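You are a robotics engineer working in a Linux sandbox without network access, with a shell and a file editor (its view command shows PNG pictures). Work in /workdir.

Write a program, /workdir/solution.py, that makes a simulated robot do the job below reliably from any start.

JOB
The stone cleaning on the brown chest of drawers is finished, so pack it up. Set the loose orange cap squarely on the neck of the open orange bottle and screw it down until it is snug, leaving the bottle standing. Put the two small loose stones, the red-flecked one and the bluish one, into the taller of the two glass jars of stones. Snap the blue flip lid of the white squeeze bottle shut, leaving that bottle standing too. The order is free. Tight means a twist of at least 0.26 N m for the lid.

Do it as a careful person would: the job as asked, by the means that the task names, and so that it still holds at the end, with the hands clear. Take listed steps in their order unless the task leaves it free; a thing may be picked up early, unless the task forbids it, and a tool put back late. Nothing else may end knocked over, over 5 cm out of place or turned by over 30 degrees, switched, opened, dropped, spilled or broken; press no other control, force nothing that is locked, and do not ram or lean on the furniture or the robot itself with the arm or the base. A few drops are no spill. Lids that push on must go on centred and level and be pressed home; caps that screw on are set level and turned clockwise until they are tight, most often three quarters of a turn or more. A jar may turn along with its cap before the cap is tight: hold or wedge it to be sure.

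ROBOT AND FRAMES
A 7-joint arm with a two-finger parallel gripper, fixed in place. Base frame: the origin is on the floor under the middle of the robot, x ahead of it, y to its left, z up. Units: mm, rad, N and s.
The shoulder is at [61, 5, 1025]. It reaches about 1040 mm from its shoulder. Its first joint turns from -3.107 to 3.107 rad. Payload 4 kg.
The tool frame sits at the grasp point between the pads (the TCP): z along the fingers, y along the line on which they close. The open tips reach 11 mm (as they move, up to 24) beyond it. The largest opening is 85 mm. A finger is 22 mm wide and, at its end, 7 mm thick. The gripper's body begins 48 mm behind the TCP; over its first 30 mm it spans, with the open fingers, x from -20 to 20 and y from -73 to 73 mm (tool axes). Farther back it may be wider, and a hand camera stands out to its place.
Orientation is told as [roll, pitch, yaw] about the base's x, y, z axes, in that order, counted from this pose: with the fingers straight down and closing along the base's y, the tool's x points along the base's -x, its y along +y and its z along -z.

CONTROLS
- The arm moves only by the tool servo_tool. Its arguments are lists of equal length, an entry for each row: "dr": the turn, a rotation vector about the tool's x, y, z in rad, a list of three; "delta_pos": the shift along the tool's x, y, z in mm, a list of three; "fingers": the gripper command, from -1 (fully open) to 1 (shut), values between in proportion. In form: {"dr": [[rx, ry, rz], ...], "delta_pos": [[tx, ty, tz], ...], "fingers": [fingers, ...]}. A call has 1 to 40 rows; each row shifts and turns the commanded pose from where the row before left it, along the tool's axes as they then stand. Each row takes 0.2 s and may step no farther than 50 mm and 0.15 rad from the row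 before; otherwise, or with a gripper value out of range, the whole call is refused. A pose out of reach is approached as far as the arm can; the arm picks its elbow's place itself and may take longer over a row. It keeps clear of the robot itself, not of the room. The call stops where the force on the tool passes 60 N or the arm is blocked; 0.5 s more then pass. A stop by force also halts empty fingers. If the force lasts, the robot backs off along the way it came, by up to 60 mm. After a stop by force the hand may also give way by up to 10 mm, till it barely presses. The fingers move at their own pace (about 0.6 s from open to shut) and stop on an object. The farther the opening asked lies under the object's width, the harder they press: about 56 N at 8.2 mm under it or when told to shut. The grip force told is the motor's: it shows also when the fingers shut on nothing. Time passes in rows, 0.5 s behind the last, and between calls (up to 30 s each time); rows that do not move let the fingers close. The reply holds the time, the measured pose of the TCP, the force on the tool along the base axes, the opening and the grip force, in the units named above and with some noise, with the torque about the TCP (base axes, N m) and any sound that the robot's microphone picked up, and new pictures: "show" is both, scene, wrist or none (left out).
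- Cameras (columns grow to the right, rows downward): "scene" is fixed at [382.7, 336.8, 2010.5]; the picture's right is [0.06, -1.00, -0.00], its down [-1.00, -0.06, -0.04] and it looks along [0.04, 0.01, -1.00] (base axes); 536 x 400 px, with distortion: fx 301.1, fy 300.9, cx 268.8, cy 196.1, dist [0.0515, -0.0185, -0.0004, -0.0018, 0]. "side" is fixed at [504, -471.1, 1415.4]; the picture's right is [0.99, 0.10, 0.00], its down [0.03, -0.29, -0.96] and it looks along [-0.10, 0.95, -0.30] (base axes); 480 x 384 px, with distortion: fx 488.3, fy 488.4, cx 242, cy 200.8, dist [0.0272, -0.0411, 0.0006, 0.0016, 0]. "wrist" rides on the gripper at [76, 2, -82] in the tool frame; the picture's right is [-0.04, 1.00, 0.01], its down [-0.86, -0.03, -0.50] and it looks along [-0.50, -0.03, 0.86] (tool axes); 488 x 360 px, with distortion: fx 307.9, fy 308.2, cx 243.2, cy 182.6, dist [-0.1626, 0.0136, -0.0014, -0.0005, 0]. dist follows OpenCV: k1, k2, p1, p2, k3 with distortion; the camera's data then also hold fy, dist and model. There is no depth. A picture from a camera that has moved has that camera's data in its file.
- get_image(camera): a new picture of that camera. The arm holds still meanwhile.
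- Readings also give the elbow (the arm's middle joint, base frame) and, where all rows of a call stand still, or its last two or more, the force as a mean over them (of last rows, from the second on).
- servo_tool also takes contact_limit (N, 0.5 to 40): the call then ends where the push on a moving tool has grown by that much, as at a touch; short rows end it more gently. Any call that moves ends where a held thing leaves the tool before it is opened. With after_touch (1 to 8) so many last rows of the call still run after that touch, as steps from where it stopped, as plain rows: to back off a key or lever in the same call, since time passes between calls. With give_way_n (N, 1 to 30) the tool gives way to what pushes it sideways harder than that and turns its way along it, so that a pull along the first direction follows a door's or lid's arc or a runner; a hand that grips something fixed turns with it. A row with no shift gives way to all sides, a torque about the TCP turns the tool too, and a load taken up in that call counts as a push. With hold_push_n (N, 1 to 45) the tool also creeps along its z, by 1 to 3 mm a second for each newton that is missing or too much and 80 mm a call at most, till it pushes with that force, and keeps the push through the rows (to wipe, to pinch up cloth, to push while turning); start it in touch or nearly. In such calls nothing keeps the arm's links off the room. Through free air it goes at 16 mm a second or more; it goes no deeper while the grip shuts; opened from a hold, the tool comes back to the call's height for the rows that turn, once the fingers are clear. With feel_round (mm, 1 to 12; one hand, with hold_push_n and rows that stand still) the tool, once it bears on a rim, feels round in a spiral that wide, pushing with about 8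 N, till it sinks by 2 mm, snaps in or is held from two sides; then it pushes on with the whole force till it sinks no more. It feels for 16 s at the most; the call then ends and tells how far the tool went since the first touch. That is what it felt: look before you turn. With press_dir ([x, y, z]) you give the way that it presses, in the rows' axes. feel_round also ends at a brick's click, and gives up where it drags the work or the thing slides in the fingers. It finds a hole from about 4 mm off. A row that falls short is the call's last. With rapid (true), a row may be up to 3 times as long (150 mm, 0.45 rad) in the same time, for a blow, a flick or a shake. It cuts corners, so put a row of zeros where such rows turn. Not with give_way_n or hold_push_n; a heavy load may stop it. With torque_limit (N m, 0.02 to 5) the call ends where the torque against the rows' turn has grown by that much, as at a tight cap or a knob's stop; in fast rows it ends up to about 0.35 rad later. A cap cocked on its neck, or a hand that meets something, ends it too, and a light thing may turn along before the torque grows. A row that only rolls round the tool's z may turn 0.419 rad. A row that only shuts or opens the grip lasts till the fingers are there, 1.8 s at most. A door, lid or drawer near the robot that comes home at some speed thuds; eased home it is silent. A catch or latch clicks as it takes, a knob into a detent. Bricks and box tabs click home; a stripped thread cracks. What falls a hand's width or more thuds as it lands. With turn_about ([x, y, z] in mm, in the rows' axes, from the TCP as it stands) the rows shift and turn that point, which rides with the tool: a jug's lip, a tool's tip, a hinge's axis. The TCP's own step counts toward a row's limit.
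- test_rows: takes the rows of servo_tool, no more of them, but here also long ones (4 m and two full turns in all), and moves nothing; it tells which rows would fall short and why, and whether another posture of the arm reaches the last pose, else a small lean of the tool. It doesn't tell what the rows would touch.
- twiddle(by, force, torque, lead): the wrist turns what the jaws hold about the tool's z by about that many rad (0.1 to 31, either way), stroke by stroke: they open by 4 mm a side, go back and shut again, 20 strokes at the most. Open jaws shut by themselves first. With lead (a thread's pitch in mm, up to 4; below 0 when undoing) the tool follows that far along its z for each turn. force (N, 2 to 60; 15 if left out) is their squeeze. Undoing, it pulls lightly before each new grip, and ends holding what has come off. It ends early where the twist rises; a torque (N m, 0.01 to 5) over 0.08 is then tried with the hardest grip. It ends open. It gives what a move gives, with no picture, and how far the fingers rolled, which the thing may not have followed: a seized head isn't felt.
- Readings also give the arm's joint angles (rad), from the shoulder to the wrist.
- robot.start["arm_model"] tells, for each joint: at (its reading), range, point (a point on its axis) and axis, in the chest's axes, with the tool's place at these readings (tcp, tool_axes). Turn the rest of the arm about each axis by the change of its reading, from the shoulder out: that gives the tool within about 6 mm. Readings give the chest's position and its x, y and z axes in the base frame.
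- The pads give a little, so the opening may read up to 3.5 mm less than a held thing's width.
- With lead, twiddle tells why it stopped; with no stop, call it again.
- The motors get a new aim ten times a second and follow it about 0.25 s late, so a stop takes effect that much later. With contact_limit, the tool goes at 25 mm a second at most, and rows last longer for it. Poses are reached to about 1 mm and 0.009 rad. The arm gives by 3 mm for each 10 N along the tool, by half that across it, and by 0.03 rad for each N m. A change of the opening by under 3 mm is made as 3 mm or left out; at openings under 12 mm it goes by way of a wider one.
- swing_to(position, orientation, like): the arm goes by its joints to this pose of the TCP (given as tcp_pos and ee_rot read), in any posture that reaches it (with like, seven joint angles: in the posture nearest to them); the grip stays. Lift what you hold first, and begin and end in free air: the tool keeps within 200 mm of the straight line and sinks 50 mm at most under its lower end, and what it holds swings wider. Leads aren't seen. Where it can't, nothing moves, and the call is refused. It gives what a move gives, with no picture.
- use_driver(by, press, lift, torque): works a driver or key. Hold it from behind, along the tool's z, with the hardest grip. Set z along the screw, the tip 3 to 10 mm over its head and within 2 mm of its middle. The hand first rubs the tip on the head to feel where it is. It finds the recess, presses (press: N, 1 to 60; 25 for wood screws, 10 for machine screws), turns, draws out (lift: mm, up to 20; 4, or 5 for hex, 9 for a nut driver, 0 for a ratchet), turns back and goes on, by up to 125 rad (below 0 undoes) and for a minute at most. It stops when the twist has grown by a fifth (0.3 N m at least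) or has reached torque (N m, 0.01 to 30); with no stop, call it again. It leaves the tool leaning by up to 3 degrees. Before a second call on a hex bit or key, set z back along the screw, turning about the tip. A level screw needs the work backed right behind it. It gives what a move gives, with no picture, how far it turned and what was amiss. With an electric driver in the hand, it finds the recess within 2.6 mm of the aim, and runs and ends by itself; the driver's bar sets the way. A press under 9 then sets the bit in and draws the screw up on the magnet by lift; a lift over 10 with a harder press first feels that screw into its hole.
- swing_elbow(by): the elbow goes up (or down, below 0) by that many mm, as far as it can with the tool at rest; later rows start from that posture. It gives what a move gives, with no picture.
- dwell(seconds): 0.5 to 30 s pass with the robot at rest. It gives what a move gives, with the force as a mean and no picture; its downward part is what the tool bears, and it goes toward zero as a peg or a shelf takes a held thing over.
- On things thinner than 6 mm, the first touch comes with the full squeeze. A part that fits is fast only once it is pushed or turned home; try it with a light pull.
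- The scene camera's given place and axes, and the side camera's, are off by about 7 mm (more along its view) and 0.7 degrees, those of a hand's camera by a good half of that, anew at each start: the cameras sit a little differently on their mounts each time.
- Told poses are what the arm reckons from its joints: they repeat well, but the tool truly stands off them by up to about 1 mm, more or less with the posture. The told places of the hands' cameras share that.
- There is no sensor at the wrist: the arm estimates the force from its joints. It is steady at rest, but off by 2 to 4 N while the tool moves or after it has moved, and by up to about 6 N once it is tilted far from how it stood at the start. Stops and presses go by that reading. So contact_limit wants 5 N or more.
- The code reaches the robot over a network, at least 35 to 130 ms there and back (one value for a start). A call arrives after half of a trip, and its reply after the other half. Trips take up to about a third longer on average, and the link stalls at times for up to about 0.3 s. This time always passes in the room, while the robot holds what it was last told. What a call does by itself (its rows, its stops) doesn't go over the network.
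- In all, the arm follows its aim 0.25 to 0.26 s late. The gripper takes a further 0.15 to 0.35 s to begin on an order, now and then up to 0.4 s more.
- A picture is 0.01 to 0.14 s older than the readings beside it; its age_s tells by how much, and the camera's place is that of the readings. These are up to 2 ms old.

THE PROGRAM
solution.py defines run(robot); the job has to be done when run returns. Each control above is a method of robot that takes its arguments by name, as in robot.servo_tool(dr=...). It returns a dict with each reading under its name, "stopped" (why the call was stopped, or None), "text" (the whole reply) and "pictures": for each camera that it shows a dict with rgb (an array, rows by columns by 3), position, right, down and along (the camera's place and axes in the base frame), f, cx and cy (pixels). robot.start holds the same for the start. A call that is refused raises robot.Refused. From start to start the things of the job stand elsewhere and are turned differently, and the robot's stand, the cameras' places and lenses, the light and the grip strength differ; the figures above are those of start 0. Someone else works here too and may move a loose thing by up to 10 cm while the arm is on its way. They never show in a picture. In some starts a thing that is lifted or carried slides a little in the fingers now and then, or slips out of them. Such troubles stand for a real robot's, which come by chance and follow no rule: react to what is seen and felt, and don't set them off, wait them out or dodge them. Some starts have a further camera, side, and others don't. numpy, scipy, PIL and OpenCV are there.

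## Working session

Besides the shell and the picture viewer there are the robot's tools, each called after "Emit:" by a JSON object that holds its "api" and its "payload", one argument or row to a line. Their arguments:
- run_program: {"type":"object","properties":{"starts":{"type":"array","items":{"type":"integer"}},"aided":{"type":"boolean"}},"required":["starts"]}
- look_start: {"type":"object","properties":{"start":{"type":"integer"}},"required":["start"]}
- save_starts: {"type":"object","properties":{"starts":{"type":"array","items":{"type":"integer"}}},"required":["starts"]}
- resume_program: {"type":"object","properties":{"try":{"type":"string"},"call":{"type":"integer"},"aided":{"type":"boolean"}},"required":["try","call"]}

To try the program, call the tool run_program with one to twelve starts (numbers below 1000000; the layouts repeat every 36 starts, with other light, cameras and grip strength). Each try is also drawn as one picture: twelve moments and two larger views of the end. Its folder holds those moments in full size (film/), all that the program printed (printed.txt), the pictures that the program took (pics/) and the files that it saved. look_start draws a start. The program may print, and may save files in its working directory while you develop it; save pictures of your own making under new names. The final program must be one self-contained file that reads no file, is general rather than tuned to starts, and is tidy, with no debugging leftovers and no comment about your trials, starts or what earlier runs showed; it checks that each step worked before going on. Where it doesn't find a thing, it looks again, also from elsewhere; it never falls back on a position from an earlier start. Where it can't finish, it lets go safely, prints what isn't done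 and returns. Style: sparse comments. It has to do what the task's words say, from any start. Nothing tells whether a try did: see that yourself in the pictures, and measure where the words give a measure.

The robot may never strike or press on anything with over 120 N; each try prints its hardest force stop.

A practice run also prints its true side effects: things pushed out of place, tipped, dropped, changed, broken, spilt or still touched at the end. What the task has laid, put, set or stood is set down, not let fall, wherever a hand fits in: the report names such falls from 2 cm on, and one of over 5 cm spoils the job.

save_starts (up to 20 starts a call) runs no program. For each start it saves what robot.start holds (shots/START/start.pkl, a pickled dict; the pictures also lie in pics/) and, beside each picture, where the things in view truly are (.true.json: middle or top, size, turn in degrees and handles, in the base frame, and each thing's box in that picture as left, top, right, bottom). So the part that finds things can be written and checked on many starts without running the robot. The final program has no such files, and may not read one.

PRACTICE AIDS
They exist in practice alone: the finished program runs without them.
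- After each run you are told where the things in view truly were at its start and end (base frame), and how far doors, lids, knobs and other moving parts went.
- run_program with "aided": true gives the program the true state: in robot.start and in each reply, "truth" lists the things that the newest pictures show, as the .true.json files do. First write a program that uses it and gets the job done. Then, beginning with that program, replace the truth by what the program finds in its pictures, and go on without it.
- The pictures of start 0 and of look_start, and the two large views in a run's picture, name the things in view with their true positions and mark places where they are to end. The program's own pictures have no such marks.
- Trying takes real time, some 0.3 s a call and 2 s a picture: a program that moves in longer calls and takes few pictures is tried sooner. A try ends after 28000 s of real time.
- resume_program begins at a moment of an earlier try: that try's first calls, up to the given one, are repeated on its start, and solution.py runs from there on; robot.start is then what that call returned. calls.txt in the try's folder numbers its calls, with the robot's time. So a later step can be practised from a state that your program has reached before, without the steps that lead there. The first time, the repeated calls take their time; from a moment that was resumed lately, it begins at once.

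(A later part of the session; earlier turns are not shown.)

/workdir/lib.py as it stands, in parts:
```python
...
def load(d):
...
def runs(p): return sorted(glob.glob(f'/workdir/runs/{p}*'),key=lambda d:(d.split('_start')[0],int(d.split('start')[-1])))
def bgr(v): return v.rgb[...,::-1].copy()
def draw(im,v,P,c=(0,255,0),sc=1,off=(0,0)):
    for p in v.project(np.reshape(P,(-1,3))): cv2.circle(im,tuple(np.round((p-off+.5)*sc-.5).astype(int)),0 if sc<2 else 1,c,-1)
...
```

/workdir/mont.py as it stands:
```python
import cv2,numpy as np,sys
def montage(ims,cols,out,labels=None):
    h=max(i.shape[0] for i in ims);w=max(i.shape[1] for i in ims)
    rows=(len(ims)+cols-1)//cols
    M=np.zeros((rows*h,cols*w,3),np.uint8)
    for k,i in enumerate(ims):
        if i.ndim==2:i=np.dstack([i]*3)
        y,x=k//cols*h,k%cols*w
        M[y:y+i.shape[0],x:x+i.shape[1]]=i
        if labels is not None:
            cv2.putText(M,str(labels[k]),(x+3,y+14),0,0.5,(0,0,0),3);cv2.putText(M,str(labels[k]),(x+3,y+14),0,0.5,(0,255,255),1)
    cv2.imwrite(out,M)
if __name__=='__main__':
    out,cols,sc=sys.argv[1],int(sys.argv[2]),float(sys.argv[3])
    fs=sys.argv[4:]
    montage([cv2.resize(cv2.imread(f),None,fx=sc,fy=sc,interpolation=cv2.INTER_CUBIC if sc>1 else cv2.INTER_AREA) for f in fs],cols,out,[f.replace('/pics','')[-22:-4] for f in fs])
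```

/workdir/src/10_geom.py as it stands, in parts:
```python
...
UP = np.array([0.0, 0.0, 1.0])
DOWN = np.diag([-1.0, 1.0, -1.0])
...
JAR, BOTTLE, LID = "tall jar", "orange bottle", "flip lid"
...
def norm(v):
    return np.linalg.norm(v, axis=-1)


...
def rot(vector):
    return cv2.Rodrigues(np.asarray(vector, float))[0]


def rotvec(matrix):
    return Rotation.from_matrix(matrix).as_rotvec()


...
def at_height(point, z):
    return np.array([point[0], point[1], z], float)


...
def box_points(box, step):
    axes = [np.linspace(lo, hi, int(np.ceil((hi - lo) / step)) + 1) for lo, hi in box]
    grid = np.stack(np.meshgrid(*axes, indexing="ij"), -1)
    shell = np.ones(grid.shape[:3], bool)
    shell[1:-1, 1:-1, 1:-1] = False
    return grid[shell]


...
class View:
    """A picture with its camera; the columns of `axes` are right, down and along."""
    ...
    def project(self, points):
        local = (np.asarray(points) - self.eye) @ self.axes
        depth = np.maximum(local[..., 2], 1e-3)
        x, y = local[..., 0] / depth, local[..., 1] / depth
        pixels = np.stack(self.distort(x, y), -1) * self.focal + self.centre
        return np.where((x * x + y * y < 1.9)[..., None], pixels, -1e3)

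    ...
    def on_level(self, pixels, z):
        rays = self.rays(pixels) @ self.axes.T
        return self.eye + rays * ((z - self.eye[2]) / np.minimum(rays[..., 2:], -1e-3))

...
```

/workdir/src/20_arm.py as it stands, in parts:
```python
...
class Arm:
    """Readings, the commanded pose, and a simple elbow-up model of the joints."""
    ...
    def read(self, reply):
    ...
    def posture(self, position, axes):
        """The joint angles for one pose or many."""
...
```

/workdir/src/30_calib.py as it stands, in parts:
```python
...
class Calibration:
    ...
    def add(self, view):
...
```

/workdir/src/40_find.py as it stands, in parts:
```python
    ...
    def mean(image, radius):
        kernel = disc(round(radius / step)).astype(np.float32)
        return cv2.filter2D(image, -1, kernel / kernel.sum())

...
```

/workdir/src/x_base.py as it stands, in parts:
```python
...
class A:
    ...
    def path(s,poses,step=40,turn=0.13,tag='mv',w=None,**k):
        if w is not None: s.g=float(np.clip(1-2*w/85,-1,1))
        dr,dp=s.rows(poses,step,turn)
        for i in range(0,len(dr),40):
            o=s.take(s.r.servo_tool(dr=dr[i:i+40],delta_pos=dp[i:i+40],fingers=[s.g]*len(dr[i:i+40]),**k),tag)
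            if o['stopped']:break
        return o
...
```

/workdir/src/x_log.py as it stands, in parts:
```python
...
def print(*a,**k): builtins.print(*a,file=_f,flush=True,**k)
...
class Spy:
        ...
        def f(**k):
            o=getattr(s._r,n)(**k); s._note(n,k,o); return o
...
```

View /workdir/start0/pics/000_side.png

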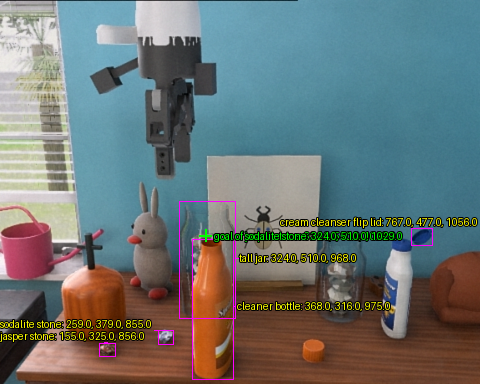

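```bash
cd /workdir && cat > t21.py <<'E'
from lib import *
import re
np.set_printoptions(precision=2)
def show(d,tag,a=0,b=None):
    L=pickle.load(open('runs/'+d+'/log.pkl','rb'))
    R=[(i,)+l for i,l in enumerate(L) if l[1].startswith(tag) and 'tcp_pos' in l[3]]
    for i,n,t,k,o in R[a:b]:
        txt=[l for l in o['text'].split('\n') if not re.match(r'(time|tcp_pos|ee_rot|ft_force|moment|grip_width|gripper_force|joint angles|elbow|chest|mean force)',l) and l.strip()]
        print(i,n[:5],len(k.get('dr',[])),{a:b for a,b in k.items() if a in('contact_limit','show')},np.array(o['tcp_pos']),np.array(o['ft_force']).round(),np.array(o['joint angles']),o['grip_width'],' '.join(txt)[:260])
if __name__=='__main__':
    show(sys.argv[1],sys.argv[2],int(sys.argv[3]),int(sys.argv[4]) if len(sys.argv)>4 else None)
E
python3 t21.py 018_start1 flip -12; python3 t21.py 018_start11 flip -12; python3 t21.py 018_start3 red -7; python3 t21.py 017_start0 orange -8
```

```text
373 servo 2 {} [834.1 331.3 971.9] [-3. -1. 14.] [ 0.13  0.93 -0.29  1.06 -0.56  0.42  0.15] 0.0 joints allow a turn about the tool's z of: [3.491, -3.84]
374 servo 2 {} [834.7 331.8 971.8] [-4. -1. 18.] [ 0.13  0.93 -0.29  1.06 -0.56  0.41  0.15] 0.0 joints allow a turn about the tool's z of: [3.491, -4.014]
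375 servo 2 {} [834.5 331.4 971.6] [-4. -2. 20.] [ 0.12  0.93 -0.3   1.07 -0.57  0.4   0.17] 0.0 joints allow a turn about the tool's z of: [3.491, -4.014]
376 servo 2 {} [833.8 331.4 971.3] [-5. -2. 22.] [ 0.12  0.93 -0.31  1.08 -0.57  0.39  0.17] 0.0 joints allow a turn about the tool's z of: [3.491, -4.014]
377 servo 2 {} [834.1 331.3 971.1] [-6. -0. 26.] [ 0.11  0.94 -0.32  1.08 -0.57  0.38  0.18] 0.0 joints allow a turn about the tool's z of: [3.491, -4.014]
378 servo 2 {} [834.1 331.6 970.9] [-6. -1. 29.] [ 0.11  0.94 -0.33  1.09 -0.58  0.37  0.19] 0.0 joints allow a turn about the tool's z of: [3.491, -4.014]
379 servo 2 {} [835.  331.6 972.6] [-2. -0.  4.] [ 0.09  0.94 -0.35  1.1  -0.58  0.36  0.2 ] 0.0 joints allow a turn about the tool's z of: [3.665, -4.014] stops so far: 1 stopped in row 2: the arm was blocked (hand on something outside); the commanded pose is now the measured one
380 servo 1 {} [833.9 331.5 973.3] [-2.  1.  4.] [ 0.14  0.93 -0.26  1.05 -0.56  0.44  0.11] 0.0 joints allow a turn about the tool's z of: [3.491, -3.84] stops so far: 1
381 servo 8 {} [ 811.9  310.5 1058.2] [-0.  0.  1.] [ 0.15  0.78 -0.2   1.04 -0.52  0.6   0.01] 0.0 joints allow a turn about the tool's z of: [3.316, -3.84] stops so far: 1
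383 servo 1 {} [ 811.2  311.2 1058.5] [-1.  0.  1.] [ 0.15  0.78 -0.2   1.04 -0.52  0.59  0.01] 14.0 joints allow a turn about the tool's z of: [3.316, -3.84] stops so far: 1
384 servo 1 {} [ 811.2  311.2 1058.3] [-2.  0.  1.] [ 0.15  0.78 -0.2   1.04 -0.52  0.59  0.01] 14.0 joints allow a turn about the tool's z of: [3.316, -3.84] stops so far: 1
385 servo 1 {} [ 811.2  311.2 1058.4] [-1.  0.  1.] [ 0.15  0.78 -0.2   1.04 -0.52  0.59  0.01] 84.8 joints allow a turn about the tool's z of: [3.316, -3.84] stops so far: 1
619 servo 2 {} [ 247.7 -811.8  991.7] [ 0.  2. 14.] [-1.66  0.95 -0.27  0.94 -0.64  0.67  0.11] 0.0 joints allow a turn about the tool's z of: [3.316, -3.665] stops so far: 3
620 servo 2 {} [ 247.6 -812.1  991.6] [-1.  2. 17.] [-1.66  0.95 -0.28  0.94 -0.64  0.66  0.12] 0.0 joints allow a turn about the tool's z of: [3.316, -3.665] stops so far: 3
621 servo 2 {} [ 247.6 -811.7  991.4] [-1.  3. 20.] [-1.66  0.95 -0.28  0.95 -0.64  0.65  0.13] 0.0 joints allow a turn about the tool's z of: [3.316, -3.665] stops so far: 3
622 servo 2 {} [ 247.5 -811.7  991.2] [-2.  2. 24.] [-1.67  0.95 -0.29  0.95 -0.65  0.64  0.13] 0.0 joints allow a turn about the tool's z of: [3.316, -3.665] stops so far: 3
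623 servo 2 {} [ 247.5 -811.7  991. ] [-2.  3. 27.] [-1.67  0.95 -0.3   0.96 -0.65  0.63  0.14] 0.0 joints allow a turn about the tool's z of: [3.316, -3.665] stops so far: 3
624 servo 2 {} [ 247.4 -812.3  991. ] [-2.  3. 30.] [-1.67  0.95 -0.3   0.96 -0.65  0.62  0.15] 0.0 joints allow a turn about the tool's z of: [3.316, -3.665] stops so far: 3
625 servo 2 {} [ 247.4 -813.   992.6] [-1. -1.  4.] [-1.68  0.95 -0.31  0.97 -0.66  0.62  0.16] 0.0 joints allow a turn about the tool's z of: [3.316, -3.665] stops so far: 4 stopped in row 2: the arm was blocked (hand on something outside); the commanded pose is now the measured one
626 servo 1 {} [ 247.6 -812.1  992.9] [-1.  0.  4.] [-1.64  0.95 -0.25  0.92 -0.63  0.69  0.08] 0.0 joints allow a turn about the tool's z of: [3.316, -3.665] stops so far: 4
627 servo 7 {} [ 226.  -789.9 1077.7] [-1. -3.  0.] [-1.66  0.83 -0.21  0.88 -0.6   0.84 -0.02] 0.0 joints allow a turn about the tool's z of: [3.142, -3.665] stops so far: 4
629 servo 1 {} [ 225.8 -790.2 1078.3] [-2. -4.  1.] [-1.66  0.83 -0.21  0.88 -0.6   0.84 -0.02] 14.0 joints allow a turn about the tool's z of: [3.142, -3.665] stops so far: 4
630 servo 1 {} [ 225.8 -790.2 1078.3] [-2. -3.  1.] [-1.66  0.83 -0.21  0.88 -0.6   0.84 -0.02] 14.0 joints allow a turn about the tool's z of: [3.142, -3.665] stops so far: 4
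631 servo 1 {} [ 225.9 -790.2 1078.3] [-2. -3.  1.] [-1.66  0.83 -0.21  0.88 -0.6   0.84 -0.02] 85.1 joints allow a turn about the tool's z of: [3.142, -3.665] stops so far: 4
322 servo 1 {} [ 197.5  276.9 1045. ] [ 2. -0.  0.] [ 0.84  0.24  0.01  1.68 -0.27  1.55  2.02] 48.4 joints allow a turn about the tool's z of: [5.934, -1.047]
323 servo 20 {} [  91.9  270.  1061.8] [ 2.  0. -1.] [ 0.87  0.37 -1.52  1.92  0.73  1.73  0.9 ] 48.4 joints allow a turn about the tool's z of: [0.0, -2.443]
324 servo 15 {'contact_limit': 9} [  92.1  270.  1031.9] [3. 3. 1.] [ 0.9   0.48 -1.62  2.03  0.81  1.72  0.68] 48.4 out of reach, approached as far as the arm can: row 3 (row 3: the arm would meet the robot's body; short by 10.0 mm and 0.017 rad) joints allow a turn about the tool's z of: [0.0, -2.618]
325 servo 1 {} [  92.1  270.  1031.9] [2. 3. 1.] [ 0.9   0.48 -1.62  2.03  0.81  1.72  0.68] 62.4 joints allow a turn about the tool's z of: [0.0, -2.618]
326 servo 2 {} [  91.8  270.8 1060.9] [ 1.  0. -0.] [ 0.89  0.44 -1.58  1.92  0.76  1.79  0.83] 62.4 joints allow a turn about the tool's z of: [0.175, -2.443]
327 servo 1 {} [  91.9  270.8 1060.7] [1. 0. 0.] [ 0.89  0.44 -1.58  1.92  0.76  1.79  0.83] 62.4 joints allow a turn about the tool's z of: [0.175, -2.443]
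328 servo 1 {} [  91.9  270.8 1060.6] [1. 0. 0.] [ 0.89  0.44 -1.58  1.92  0.76  1.79  0.83] 85.2 joints allow a turn about the tool's z of: [0.175, -2.443]
37 servo 15 {} [ 300.6  353.4 1173.1] [0. 3. 1.] [ 1.73  0.34  0.37  1.35  0.65  1.67 -1.69] 85.1 joints allow a turn about the tool's z of: [0.0, -4.887] stops so far: 1 stopped in row 15: the arm was blocked (arm near the robot's body); the commanded pose is now the measured one
38 servo 1 {} [ 301.   353.6 1172.8] [0. 3. 1.] [ 1.73  0.34  0.37  1.35  0.65  1.67 -1.68] 85.1 joints allow a turn about the tool's z of: [0.0, -4.887] stops so far: 1
39 servo 1 {} [ 301.   353.6 1172.8] [-0.  3.  1.] [ 1.73  0.34  0.37  1.35  0.65  1.67 -1.68] 85.1 joints allow a turn about the tool's z of: [0.0, -4.887] stops so far: 1
40 servo 1 {} [ 301.   353.6 1172.9] [0. 3. 1.] [ 1.73  0.34  0.37  1.35  0.65  1.67 -1.68] 85.1 joints allow a turn about the tool's z of: [0.0, -4.887] stops so far: 1
```

```bash
cd /workdir && cat > t22.py <<'E'
from lib import *
np.set_printoptions(precision=3)
for d in sum([runs(a) for a in sys.argv[1:]],[]):
    L=pickle.load(open(d+'/log.pkl','rb')); aim=None; prev=None; best=(0,)
    for i,(n,tag,k,o) in enumerate(L):
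        if 'tcp_pos' not in o: continue
        A=Rotation.from_euler('xyz',o['ee_rot']).as_matrix()@DOWN; p=np.array(o['tcp_pos']); q=np.array(o['joint angles'])
        if n=='servo_tool':
            P,B=aim
            for dr,dp in zip(k['dr'],k['delta_pos']): P=P+B@dp; B=B@rot(dr)
            aim=P,B
        else: aim=(p,A) if n!='get_image' else aim
        if abs(o['ft_force'][2])<5: q0=q
        info=(o['ft_force'][2],tag,(aim[0]-p).round(1),rotvec(A.T@aim[1]),q-q0)
        if o['stopped'] and 'blocked' in o['stopped']: print(d[-10:],'BLOCK',*prev,'->',(aim[0]-p).round(1))
        if info[0]>best[0]: best=info
        if o['stopped'] or 'out of reach' in o['text'] or 'hold_push_n' in k: aim=p,A
        prev=info
    print(d[-10:],'max',*best)
E
python3 t22.py 018
```

```text
018_start1 BLOCK 28.9 flip lid [ -3.7   0.1 -33.3] [-0.025 -0.024  0.01 ] [-0.039  0.01  -0.069  0.039 -0.014 -0.066  0.069] -> [ -5.1  -0.2 -39. ]
018_start1 max 54.2 orange cap [ -6.    0.4 -34.2] [0.003 0.04  0.021] [ 0.007 -0.012  0.     0.035  0.022 -0.053 -0.028]
018_start3 max 55.0 orange cap [ -1.8  -0.2 -31.8] [ 0.001  0.028 -0.016] [ 0.019 -0.011  0.023  0.025 -0.002 -0.033 -0.002]
018_start8 max 55.1 orange cap [ -0.5  -1.1 -34.2] [0.001 0.024 0.009] [-0.007 -0.011 -0.008  0.024  0.005 -0.033  0.   ]
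18_start11 BLOCK 36.1 orange cap [ -5.   -9.7 -23.5] [-0.012  0.023  0.018] [-0.009 -0.021 -0.007  0.056 -0.01  -0.047  0.038] -> [ -5.4  -8.6 -26.7]
18_start11 BLOCK 37.6 orange cap [ -2.6  -2.5 -36.1] [-0.016  0.02   0.016] [-0.007 -0.024 -0.009  0.063 -0.012 -0.054  0.039] -> [ -2.9  -0.8 -40.5]
18_start11 BLOCK 40.6 orange cap [ -3.   -1.6 -36. ] [-0.018  0.02   0.017] [-0.007 -0.022 -0.007  0.059 -0.014 -0.052  0.04 ] -> [ -3.5  -0.3 -40.4]
18_start11 BLOCK 30.4 flip lid [  0.9   2.2 -33.8] [-0.026 -0.028  0.013] [-0.024  0.    -0.044  0.047 -0.026 -0.063  0.066] -> [  1.    3.9 -39.4]
18_start11 max 40.6 orange cap [ -3.   -1.6 -36. ] [-0.018  0.02   0.017] [-0.007 -0.022 -0.007  0.059 -0.014 -0.052  0.04 ]
18_start17 max 54.4 orange cap [  1.5   3.6 -32.6] [ 0.019  0.03  -0.013] [ 0.013 -0.023  0.024  0.047 -0.016 -0.059  0.005]
```

```bash
cd /workdir && cat > t23.py <<'E'
from lib import *
np.set_printoptions(precision=2)
first=True
for d in sum([runs(a) for a in sys.argv[1:]],[]):
    L=pickle.load(open(d+'/log.pkl','rb')); T={}; F=[]; last=None; cl=False
    for i,(n,tag,k,o) in enumerate(L):
        for t in o.get('truth') or []: T[t['name']]=t
        if 'tcp_pos' not in o or tag!=LID or o['grip_width']>3: continue
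        A=Rotation.from_euler('xyz',o['ee_rot']).as_matrix()@DOWN; p=np.array(o['tcp_pos'])
        if not cl:
            F.append(('H' if 'hold_push_n' in k else '')+'%d'%o['ft_force'][2])
            if last is None or p[2]<last[0][2]+.3: last=p,A
        if 'click' in str(o.get('heard')): cl=True
    if last is None: continue
    t=T['cream cleanser flip lid']; b=T['cream cleanser']
    if first: print(t,b); first=False
    p,A=last; C=p+box_points([(-11,11),(-7.5,7.5),(0,24)],30)@A.T; c=C[C[:,2]<C[:,2].min()+.7].mean(0)
    R=rot(UP*np.radians(b['yaw']))
    print(d[-11:],cl,'lean %.2f'%np.arccos(-A[2,2]),(c-at_height(b['centre'],t['centre'][2]))@R,(A[:,2]@R).round(1),' '.join(F[-8:]))
E
python3 t23.py 014 015 016 017 018
```

```text
{'name': 'cream cleanser flip lid', 'centre': [440.0, -11.0, 948.0], 'handles': [[442.0, 8.0, 945.0]], 'moves': 'turns', 'axis': [0.99, -0.1, 0.0], 'pivot': [438.0, -29.0, 944.0], 'now': -0.0, 'shut_open': [0.0, 150.0]} {'name': 'cream cleanser', 'centre': [440.0, -12.0, 852.0], 'size': [71.0, 41.0, 183.0], 'yaw': 174.0, 'tilt': 0, 'foot_top_z': [760.0, 943.0]}
/016_start5 True lean nan [ 1.25 66.6   2.8 ] [ 0.  0. -1.] 0 0 1 5 9 14 18 20
016_start10 False lean 0.62 [-2.21 -1.76  3.89] [-0.3  0.5 -0.8] 3 4 5 7 9 10 1 0
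/017_start0 True lean 0.90 [ 23.98  65.57 -10.78] [-0.7  0.3 -0.6] 1 2 3 3 5 H15 H25
/017_start1 False lean 0.94 [-0.52 -4.05  1.76] [-0.6  0.5 -0.6] 1 3 H14 H25 H5 H26 25 0
/017_start2 True lean 0.01 [ 0.11 -5.58  4.3 ] [-0. -0. -1.] 2 4 3 4 H17
/017_start7 True lean 0.00 [ 0.69 -3.08  4.4 ] [-0. -0. -1.] 0 -1 0 0
/017_start8 True lean 0.75 [ 0.2  -8.43  2.77] [-0.3  0.6 -0.7] 0 0 0 2
017_start14 True lean 0.75 [28.88 65.32 -0.96] [-0.5  0.4 -0.7] 2 1 3 5 H15 H24
017_start16 True lean 0.82 [-3.06 -6.93  2.8 ] [-0.5  0.5 -0.7] -1 -1 -1 0 H14 H25 H0
017_start19 True lean 0.00 [ 0.15 75.05  2.9 ] [-0. -0. -1.] 0 0 0 1 H18
/018_start1 False lean 0.94 [ 0.27 -8.81  1.39] [-0.6  0.5 -0.6] 17 20 22 26 28 3 3 0
/018_start3 True lean 0.75 [23.76 58.46 -5.58] [-0.6  0.3 -0.7] -1 2 6 8 10 13 16 19
/018_start8 True lean 0.75 [ -0.54 -10.6    2.74] [-0.3  0.6 -0.7] -1 0 0 1
018_start11 False lean 0.90 [18.99 56.82 -1.89] [-0.7  0.4 -0.6] 17 19 23 27 30 4 3 0
018_start17 True lean 0.76 [ -1.53 -10.35   0.92] [-0.5  0.5 -0.7] 1 0 0 2 5 8 10/workdir/t23.py:19: RuntimeWarning: invalid value encountered in arccos
  print(d[-11:],cl,'lean %.2f'%np.arccos(-A[2,2]),(c-at_height(b['centre'],t['centre'][2]))@R,(A[:,2]@R).round(1),' '.join(F[-8:]))
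```

```bash
cd /workdir && python3 - <<'E'
s=open('t23.py').read()
s=s.replace("if last is None or p[2]<last[0][2]+.3: last=p,A","if last is None or o['ft_force'][2]>last[2] or 'click' in str(o.get('heard')) and last[2]<7: last=p,A,o['ft_force'][2],np.array(o['ft_force'])")
s=s.replace("p,A=last;","p,A,_,f=last;").replace("(c-at_height(b['centre'],t['centre'][2]))@R","(c-t['pivot'])@R,'h%.0f'%norm(np.array(t['handles'][0])-t['pivot']),(f@R).round(),t['now']").replace("np.arccos(-A[2,2])","np.arccos(min(1,-A[2,2]))").replace("first=True","first=False")
open('t23.py','w').write(s)
E
python3 t23.py 014 015 016 017 018; python3 t21.py 016_start10 flip -16 | cut -c1-90;  ls runs/018_start1 runs/018_start1/film; ls runs/018_start1/pics | tail -4
```

```text
/016_start5 True lean 0.01 [ -0.54 -20.91   7.6 ] h37 [ 3.  1. 21.] -0.0 [-0. -0. -1.] 0 0 1 5 9 14 18 20
016_start10 False lean 0.62 [ -2.21 -20.79   8.89] h40 [ 1. -1. 11.] 5.4 [-0.3  0.5 -0.8] 3 4 5 7 9 10 1 0
/017_start0 True lean 0.93 [ -2.06 -20.56   2.56] h41 [-0. -1. 25.] -0.0 [-0.7  0.4 -0.6] 1 2 3 3 5 H15 H25
/017_start1 False lean 1.00 [ -1.05 -16.48   7.57] h37 [ 1. -4. 27.] 6.0 [-0.6  0.6 -0.5] 1 3 H14 H25 H5 H26 25 0
/017_start2 True lean 0.01 [  0.8  -26.18   8.3 ] h44 [ 1. -0. 18.] -0.0 [-0. -0. -1.] 2 4 3 4 H17
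/017_start7 True lean 0.00 [  0.69 -22.19   7.4 ] h39 [1. 1. 0.] -0.0 [-0. -0. -1.] 0 -1 0 0
/017_start8 True lean 0.75 [  0.6  -28.45   5.77] h41 [-1.  2.  2.] -0.0 [-0.3  0.6 -0.7] 0 0 0 2
017_start14 True lean 0.78 [  1.64 -20.26   3.86] h41 [-2. -3. 24.] -0.0 [-0.5  0.5 -0.7] 2 1 3 5 H15 H24
017_start16 True lean 0.80 [ -2.66 -30.35   7.04] h46 [ 3. -4. 25.] -0.0 [-0.5  0.5 -0.7] -1 -1 -1 0 H14 H25 H0
017_start19 True lean 0.01 [  0.31 -25.47   8.  ] h42 [ 0. -1. 18.] -0.0 [-0. -0. -1.] 0 0 0 1 H18
/018_start1 False lean 0.94 [ -0.47 -26.91   6.39] h38 [ 1. -6. 29.] 6.0 [-0.6  0.5 -0.6] 17 20 22 26 28 3 3 0
/018_start3 True lean 0.78 [ -0.5  -26.05   3.37] h37 [-1. -0. 19.] -0.0 [-0.6  0.3 -0.7] -1 2 6 8 10 13 16 19
/018_start8 True lean 0.75 [ -0.15 -30.62   5.74] h41 [-1.  1.  1.] -0.0 [-0.3  0.6 -0.7] -1 0 0 1
018_start11 False lean 0.94 [ -0.85 -28.5    6.15] h39 [ 3. -3. 30.] 5.9 [-0.7  0.4 -0.6] 17 19 23 27 30 4 3 0
018_start17 True lean 0.76 [ -1.48 -30.37   4.92] h42 [-0. -1. 11.] -0.0 [-0.5  0.5 -0.7] 1 0 0 2 5 8 10
279 servo 6 {} [ 819.2  341.9 1052.4] [0. 0. 0.] [ 0.47  0.98  0.23  0.44 -0.2   1.14 -0.4
280 servo 1 {} [ 819.4  341.4 1053.1] [2. 1. 0.] [ 0.47  0.97  0.23  0.44 -0.2   1.14 -0.4
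281 servo 5 {'contact_limit': 9} [840.7 350.7 999.9] [ 1. -0.  1.] [ 0.47  1.07  0.22  0.4
282 servo 33 {'contact_limit': 9} [778.8 367.2 985.9] [1. 1. 0.] [ 0.58  0.88  0.23  0.86 
284 servo 11 {'contact_limit': 6} [778.9 367.2 985.2] [-0.  1.  2.] [ 0.58  0.88  0.23  0.
285 servo 3 {} [778.8 367.2 984.7] [0. 0. 4.] [ 0.58  0.88  0.23  0.88 -0.18  0.8  -0.47] 
286 servo 3 {} [779.7 367.4 984.7] [-1. -0.  4.] [ 0.58  0.88  0.23  0.88 -0.18  0.8  -0.4
287 servo 3 {} [780.4 367.2 984.6] [-1. -1.  6.] [ 0.58  0.88  0.23  0.88 -0.18  0.79 -0.4
288 servo 3 {} [781.4 367.8 984.4] [-1. -2.  7.] [ 0.58  0.88  0.23  0.88 -0.18  0.79 -0.4
289 servo 3 {} [782.3 367.8 984.2] [-2. -1.  9.] [ 0.58  0.88  0.23  0.88 -0.18  0.79 -0.4
290 servo 3 {} [782.8 368.7 984.1] [-1. -1. 11.] [ 0.58  0.88  0.23  0.88 -0.18  0.78 -0.4
291 servo 5 {} [778.9 367.1 985.2] [2. 1. 1.] [ 0.58  0.88  0.23  0.88 -0.18  0.8  -0.47] 
292 servo 5 {} [ 757.2  357.9 1058. ] [ 1.  0. -1.] [ 0.59  0.78  0.25  0.83 -0.16  0.95 -
294 servo 1 {} [ 757.4  358.  1057.9] [-0.  0. -0.] [ 0.59  0.78  0.25  0.83 -0.16  0.95 -
295 servo 1 {} [ 757.4  358.1 1057.8] [-0.  0. -0.] [ 0.59  0.78  0.25  0.83 -0.16  0.95 -
296 servo 1 {} [ 757.1  358.  1058.7] [ 0. -0. -1.] [ 0.59  0.78  0.25  0.83 -0.16  0.95 -
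runs/018_start1:
calls.txt
film
film.png
log.pkl
out.txt
pics
printed.txt
solution.py

runs/018_start1/film:
00_0s.png
01_27s.png
02_51s.png
03_90s.png
04_134s.png
05_168s.png
06_212s.png
07_262s.png
08_324s.png
09_407s.png
10_509s.png
11_599s.png
411_wrist.json
411_wrist.png
425_wrist.json
425_wrist.png
```

```bash
cd /workdir && ls runs/017_start0/film runs/018_start3/film | tr '\n' ' '; python3 - <<'E'
from lib import *
np.set_printoptions(precision=2)
for d,I in (('017_start0',(35,36,37)),('018_start3',(322,323,324))):
    L=pickle.load(open('runs/'+d+'/log.pkl','rb'))
    class R: start=L[0][3]
    arm=Arm(R)
    for i in I:
        arm.read(L[i][3]); print(L[i][3]['time'],arm.position,'wrist',arm.position-arm.hand*arm.axes[:,2],'cam',arm.position+arm.axes@arm.camera_at,L[i][3]['elbow'],arm.posture(*arm.pose),arm.joints)
    print(R.start['pictures']['scene']['position'],R.start['arm_model']['range'])
E
python3 mont.py v/a.png 3 0.8 runs/017_start0/film/0[345]* 
```

```text
runs/017_start0/film: 00_0s.png 01_21s.png 02_33s.png 03_53s.png 04_71s.png 05_99s.png 06_125s.png 07_144s.png 08_168s.png 09_203s.png 10_227s.png 11_275s.png  runs/018_start3/film: 00_0s.png 01_27s.png 02_55s.png 03_92s.png 04_134s.png 05_166s.png 06_194s.png 07_243s.png 08_306s.png 09_382s.png 10_479s.png 11_566s.png 70.0 [ 697.1  425.5 1200.8] wrist [ 530.94  338.36 1446.95] cam [ 710.81  422.79 1312.73] [292.8, 167.9, 1333.1] [ 0.62  0.75  0.    0.45  0.09  1.3  -0.21] [ 0.64  0.75  0.09  0.45  0.    1.29 -0.19]
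70.7 [ 697.5  425.  1200.9] wrist [ 530.6   338.42 1446.74] cam [ 710.83  422.63 1312.89] [292.0, 168.0, 1332.9] [ 0.62  0.75  0.    0.46  0.09  1.29 -0.21] [ 0.64  0.75  0.1   0.46  0.01  1.29 -0.19]
87.8 [ 300.6  353.4 1173.1] wrist [ 100.01  448.41 1388.81] cam [ 298.33  361.79 1285.57] [42.9, 141.0, 1421.1] [ 1.48  0.33  0.    1.35  0.75  1.74 -1.78] [ 1.73  0.34  0.37  1.35  0.65  1.67 -1.69]
[ 382.7  336.8 2010.5] [[-3.05433, 3.05433], [-2.19911, 2.19911], [-3.05433, 3.05433], [0.03491, 2.53073], [-3.05433, 3.05433], [-2.04204, 2.04204], [-3.05433, 3.05433]]
444.1 [ 197.5  276.9 1045. ] wrist [ 324.24  292.68 1326.92] cam [ 158.71  314.98 1147.03] [129.9, 70.0, 1434.1] [ 0.84  0.24  0.    1.68 -0.27  1.55  2.02] [ 0.84  0.24  0.01  1.68 -0.27  1.55  2.02]
452.3 [  91.9  270.  1061.8] wrist [ -84.75  268.54 1315.93] cam [ -20.28  248.74 1079.91] [162.1, 104.0, 1420.1] [2.07 0.04 0.   1.95 0.53 1.48 1.26] [ 0.87  0.37 -1.52  1.92  0.73  1.73  0.9 ]
454.7 [  92.1  270.  1031.9] wrist [ -83.21  251.52 1286.29] cam [ -20.01  247.66 1049.13] [187.0, 140.2, 1400.9] [2.09 0.04 0.   2.06 0.56 1.35 1.14] [ 0.9   0.48 -1.62  2.03  0.81  1.72  0.68]
[ 454.5   41.1 1848.6] [[-3.05433, 3.05433], [-2.19911, 2.19911], [-3.05433, 3.05433], [0.03491, 2.53073], [-3.05433, 3.05433], [-2.04204, 2.04204], [-3.05433, 3.05433]]
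```

View /workdir/v/a.png

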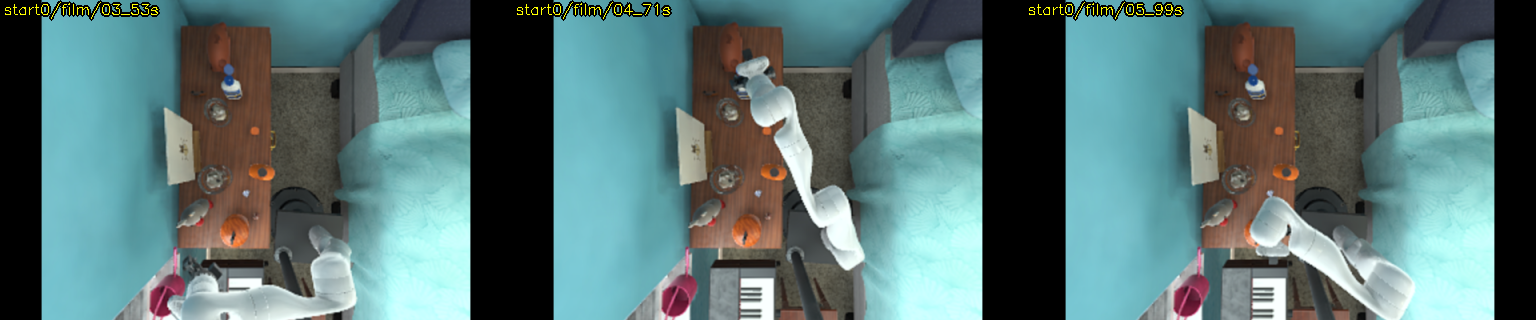

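```bash
cd /workdir && python3 - <<'E'
from lib import *
ims=[]
for s in (0,2,3,5,8,11):
    st=pickle.load(open(f'shots/{s}/start.pkl','rb')); v=View(st['pictures']['scene'])
    im=cv2.resize(bgr(v),None,fx=2,fy=2,interpolation=cv2.INTER_CUBIC)
    draw(im,v,[[-60,170,z] for z in range(700,1700,100)],(0,255,0),2)
    draw(im,v,[[61,0,z] for z in range(700,1100,100)],(0,0,255),2)
    c=int(np.clip(v.project(np.array([-60,170,900.]))[0]*2,200,870))
    ims.append(im[480:,c-200:c+200])
    if s==0: print(v.on_level(np.array([302,321.]),740))
montage(ims,3,'v/a.png')
E
```

```text
[-70.6 174.1 740. ]
```

View /workdir/v/a.png

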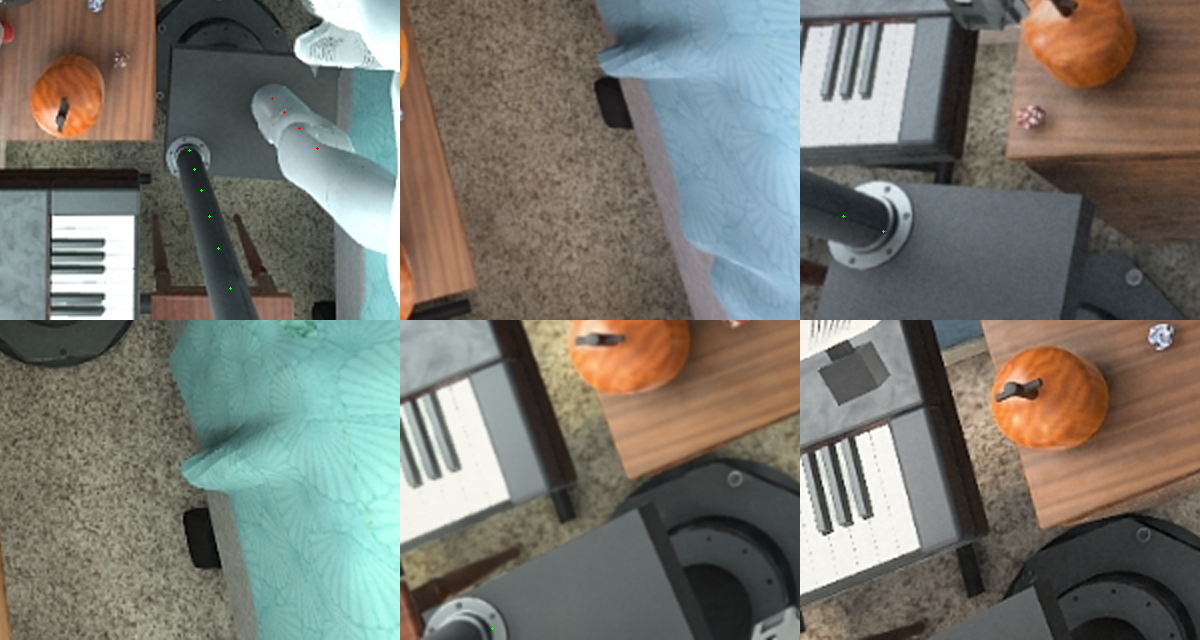

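```bash
cd /workdir
cat runs/018_start8/printed.txt | head -5; python3 - <<'E'
from lib import *
import collections
np.set_printoptions(precision=2)
D=[]; C=collections.Counter(); H=collections.Counter()
for d in runs('01'):
    if not os.path.exists(d+'/log.pkl'): continue
    L=pickle.load(open(d+'/log.pkl','rb'))
    for n,tag,k,o in L:
        if 'elbow' in o:
            D.append((norm(np.array(o['elbow'])[:2]-[-68,177]),d[-10:],tag,np.array(o['joint angles'])[:3]))
            if o['stopped']: C[o['stopped'][:90]]+=1
            if o.get('heard'): H[str(o['heard'])[:12]+'/'+tag]+=1
seen=set()
for x in sorted(D,key=lambda x:x[0])[:60]:
    if x[1] not in seen: print(x); seen.add(x[1])
print(C,H)
E
```

```text
(np.float64(115.93118648577699), '16_start10', 'red-flecked stone', array([1.7 , 0.39, 0.86]))
(np.float64(116.59678383214522), '017_start0', 'orange cap', array([1.73, 0.34, 0.37]))
(np.float64(116.7836461153701), '17_start14', 'red-flecked stone', array([1.72, 0.35, 0.82]))
(np.float64(123.74497969614768), '017_start1', 'red-flecked stone', array([1.77, 0.28, 0.87]))
(np.float64(126.84324972185158), '011_start0', 'cleaner bottle', array([1.67, 0.33, 0.24]))
(np.float64(128.65239989988527), '017_start8', 'red-flecked stone', array([1.64, 0.34, 0.46]))
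(np.float64(141.9211753051672), '017_start7', '', array([ 1.55,  0.33, -0.05]))
(np.float64(145.15512391920583), '17_start19', 'orange cap', array([1.52, 0.44, 0.77]))
(np.float64(145.4725059934007), '011_start9', 'survey', array([ 1.54,  0.31, -0.01]))
(np.float64(147.96692197920453), '010_start4', 'survey', array([1.52, 0.3 , 0.05]))
(np.float64(149.56754327059062), '10_start19', 'cleaner bottle', array([1.65, 0.22, 0.34]))
(np.float64(149.81405141040676), '012_start5', '', array([ 1.48,  0.36, -0.02]))
(np.float64(151.91188235289562), '011_start5', 'survey', array([ 1.47,  0.36, -0.03]))
(np.float64(152.6106156202772), '11_start14', 'survey', array([ 1.52,  0.28, -0.03]))
(np.float64(156.45325180385353), '018_start1', '', array([ 1.52,  0.25, -0.04]))
Counter({'stopped in row 5: the force on the tool changed by as much as was asked; the commanded pos': 38, 'stopped in row 16: the force on the tool changed by as much as was asked; the commanded po': 18, 'stopped in row 6: the force on the tool changed by as much as was asked; the commanded pos': 18, 'stopped in row 15: the force on the tool changed by as much as was asked; the commanded po': 15, 'stopped in row 17: the force on the tool changed by as much as was asked; the commanded po': 8, 'stopped in row 14: the force on the tool changed by as much as was asked; the commanded po': 7, 'stopped in row 12: the force on the tool changed by as much as was asked; the commanded po': 6, 'stopped in row 10: the force on the tool changed by as much as was asked; the commanded po': 5, 'stopped in row 13: the force on the tool changed by as much as was asked; the commanded po': 4, 'stopped in row 7: the force on the tool changed by as much as was asked; the commanded pos': 4, 'stopped in row 4: the force on the tool changed by as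 much as was asked; the commanded pos': 3, 'stopped in row 2: the arm was blocked; the commanded pose is now the measured one': 3, 'stopped in row 4: the held thing left the tool; the commanded pose is now the measured one': 2, 'stopped in row 5: the arm was blocked (hand on something outside); the commanded pose is n': 2, 'stopped in row 8: the force on the tool changed by as much as was asked; the commanded pos': 2, 'stopped in row 2: the arm was blocked (hand on something outside); the commanded pose is n': 2, 'stopped in row 3: the torque grew by the amount asked; the commanded pose is now the measu': 1, 'stopped in row 36: the force on the tool passed its limit at 77 N (the readings are from a': 1, 'stopped in row 3: the held thing left the tool; the commanded pose is now the measured one': 1, 'stopped in row 23: the force on the tool changed by as much as was asked; the commanded po': 1, 'stopped in row 18: the force on the tool changed by as much as was asked; the commanded po': 1, 'stopped in row 12: the torque grew by the amount asked; the commanded pose is now the meas': 1, 'stopped in row 15: the torque grew by the amount asked; the commanded pose is now the meas': 1, "stopped in row 15: the arm was blocked (arm near the robot's body); the commanded pose is ": 1, 'stopped in row 11: the force on the tool changed by as much as was asked; the commanded po': 1, 'stopped in row 9: the force on the tool changed by as much as was asked; the commanded pos': 1}) Counter({'click/flip lid': 12, 'thud/bluish stone': 2, 'thud/': 1, 'thud/red-flecked stone': 1})
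```

```bash
cd /workdir && python3 - <<'E'
from lib import *
np.set_printoptions(precision=2)
for d in runs('0'):
    if not os.path.exists(d+'/log.pkl'): continue
    try: L=pickle.load(open(d+'/log.pkl','rb'))
    except Exception: continue
    for i,l in enumerate(L):
        o=l[-1]
        if isinstance(o,dict) and o.get('stopped') and ('left the' in o['stopped'] or 'passed its' in o['stopped']):
            print(d[-11:],i,l[1] if len(l)>3 else '',o['stopped'][:70],[(x[-1].get('tcp_pos',[0,0,0])[2],x[-1].get('grip_width')) for x in L[i-2:i+1]])
E
```

```text
013_start10 140  stopped in row 36: the force on the tool passed its limit at 77 N (the [(778.2, 48.0), (778.3, 24.0), (882.8, 24.0)]
013_start10 204  stopped in row 4: the held thing left the tool; the commanded pose is  [(777.7, 35.8), (779.8, 25.6), (793.0, 0.0)]
013_start10 214  stopped in row 3: the held thing left the tool; the commanded pose is  [(776.9, 35.8), (778.8, 25.6), (791.7, 0.0)]
013_start10 224  stopped in row 4: the held thing left the tool; the commanded pose is  [(778.8, 35.8), (790.4, 0.0), (794.0, 0.0)]
```

```bash
cd /workdir && grep -h "mouth close\|# seat\|cap close\|^# cap \|^# mouth 0\|^# lid" runs/01[78]*/out.txt | sort | sed 's/\(\.[0-9][0-9]\)[0-9]*/\1/g; s/  */ /g' | awk '{printf "%s | ", $0} NR%3==0{print ""}' | cut -c1-260; grep -h "# lags" runs/018*/out.txt | sed 's/  */ /g'
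```

```text
# cap [ 250.58 -679.3 796.25 18.96] 0.72 38.06 22.88 | # cap [ 261.12 -699.95 796.75 18.97] 0.76 37.90 22.76 | # cap [ 716.12 -133.62 851.5 20.02] 0.65 39.99 24.28 | 
# cap [299.28 180.57 866. 20.62] 0.71 40.73 24.82 | # cap [320.59 123.48 770.75 18.46] 0.60 36.73 21.91 | # cap [432.9 -5.99 878.5 20.94] 0.71 41.86 25.64 | 
# cap [638.1 388.95 779.75 17.91] 0.75 36.79 21.96 | # cap [677.7 275.17 780.75 19.12] 0.72 37.11 22.19 | # cap [677.78 275.3 780.75 18.97] 0.71 37.07 22.16 | 
# cap [729.73 267.62 766.5 18.08] 0.73 36.94 22.07 | # cap [764.58 250.44 777.75 18.37] 0.75 37.16 22.23 | # cap [764.65 250.38 777.5 18.44] 0.75 37.26 22.30 | 
# cap close [ 250.28 -679.89 794.14 18.9 ] 0.82 | # cap close [ 260.43 -699.96 794.52 18.87] 0.87 | # cap close [ 715.72 -134.19 850.78 19.99] 0.81 | 
# cap close [299.47 180.26 865.82 20.22] 0.86 | # cap close [321.06 123.62 767.67 18.43] 0.81 | # cap close [433.93 -5.72 879.14 20.58] 0.84 | 
# cap close [637.95 388.1 776.72 17.87] 0.90 | # cap close [677.94 275.55 777.95 18.51] 0.70 | # cap close [678.22 275.5 777.92 18.52] 0.73 | 
# cap close [729.83 267.45 763.57 18.19] 0.84 | # cap close [764.17 250.28 774.8 18.29] 0.82 | # cap close [764.27 250.01 774.98 18.24] 0.82 | 
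# lid [ 256.59 -825.02 960.96 17.54 -1.86 2.17] 0.91 | # lid [ 352.6 -761.79 976.22 18.91 -1.62 1.9 ] 0.96 | # lid [ 401.87 77.71 1046.29 20. -1.57 2.43] 0.93 | 
# lid [ 402.23 -221.82 1069.29 20.63 -2.29 2.03] 0.96 | # lid [ 728.66 474.3 1046.92 19.06 0.06 2.41] 0.87 | # lid [ 835.41 -181.04 1049.38 20.87 -0.77 2.11] 0.90 | 
# lid [410.94 74. 939.59 18.04 -1.47 2.31] 0.86 | # lid [704.96 470.99 940.37 17.19 0.1 2.4 ] 0.95 | # lid [826.82 333.42 945.67 18.65 -0.11 2.33] 0.67 | 
# lid [845.71 364.54 958.61 18.75 -0.06 1.82] 0.95 | # lid [846.19 364.77 957.1 19. -0.07 1.8 ] 0.95 | # lid [848.88 341.65 940.47 17.57 -0.06 2.14] 0.94 | 
# lid [848.98 341.82 940.29 17.62 -0.08 2.15] 0.93 | # mouth 0.70 | # mouth 0.76 | 
# mouth 0.78 | # mouth 0.79 | # mouth 0.82 | 
# mouth 0.85 | # mouth 0.85 | # mouth 0.85 | 
# mouth 0.86 | # mouth 0.86 | # mouth 0.87 | 
# mouth 0.87 | # mouth close [ 0.02 -0.26 0. -0. ] 0.63 | # mouth close [ 0.19 -0.04 0. -0. ] 0.52 | 
# mouth close [ 0.22 0.71 0. -0. ] 0.64 | # mouth close [ 0.32 0.11 0. -0. ] 0.67 | # mouth close [ 0.48 -0.11 0. 0. ] 0.50 | 
# mouth close [ 0.67 0.31 -0. 0. ] 0.86 | # mouth close [ 0.93 -0.79 0. 0. ] 0.95 | # mouth close [-0.14 0.14 0. 0. ] 0.53 | 
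# mouth close [-0.18 -0. 0. 0. ] 0.61 | # mouth close [-0.26 -0.53 -0. -0. ] 0.59 | # mouth close [-0.47 -0.01 -0. -0. ] 0.56 | 
# mouth close [-0.55 0.08 0. 0. ] 0.62 | # seat [-1.1 0. ] [-0.68 0.27 -2.67] | # seat [-1.1 0. ] [-0.86 -0.05 0.6 ] | 
# seat [-1.1 0. ] [-1.24 -0.11 1.51] | # seat [0. 0.] [ 0.02 -0.01 -0.09] | # seat [0. 0.] [ 0.08 0.58 -3.98] | 
# seat [0. 0.] [ 0.29 -0.12 -0.19] | # seat [0. 0.] [ 0.34 -0.37 1.03] | # seat [0. 0.] [-0.02 0.06 0.29] | 
# seat [0. 0.] [-0.11 0.24 0.09] | # seat [0. 0.] [-0.46 0.25 1.08] | # seat [0. 0.] [-0.86 -0.55 -0.37] | 
# seat [0.55 0.95] [0.06 0.53 1.58] | 
# lags 16 [ 1 2 1 1 2 3 -1 -1 0 -1 1 -2 -1 -1 7 10]
# lags 16 [ 2 1 0 2 0 -1 2 0 -3 3 0 -2 2 0 -1 11]
# lags 16 [ 0 1 0 1 1 2 0 -1 -2 -1 1 0 -1 -1 5 18]
# lags 17 [ 1 2 -1 -1 0 -1 -2 -2 1 3 0 -1 -1 2 -2 3 21]
# lags 17 [ 1 1 -1 1 1 1 1 5 3 0 0 2 1 3 3 6 21]
```

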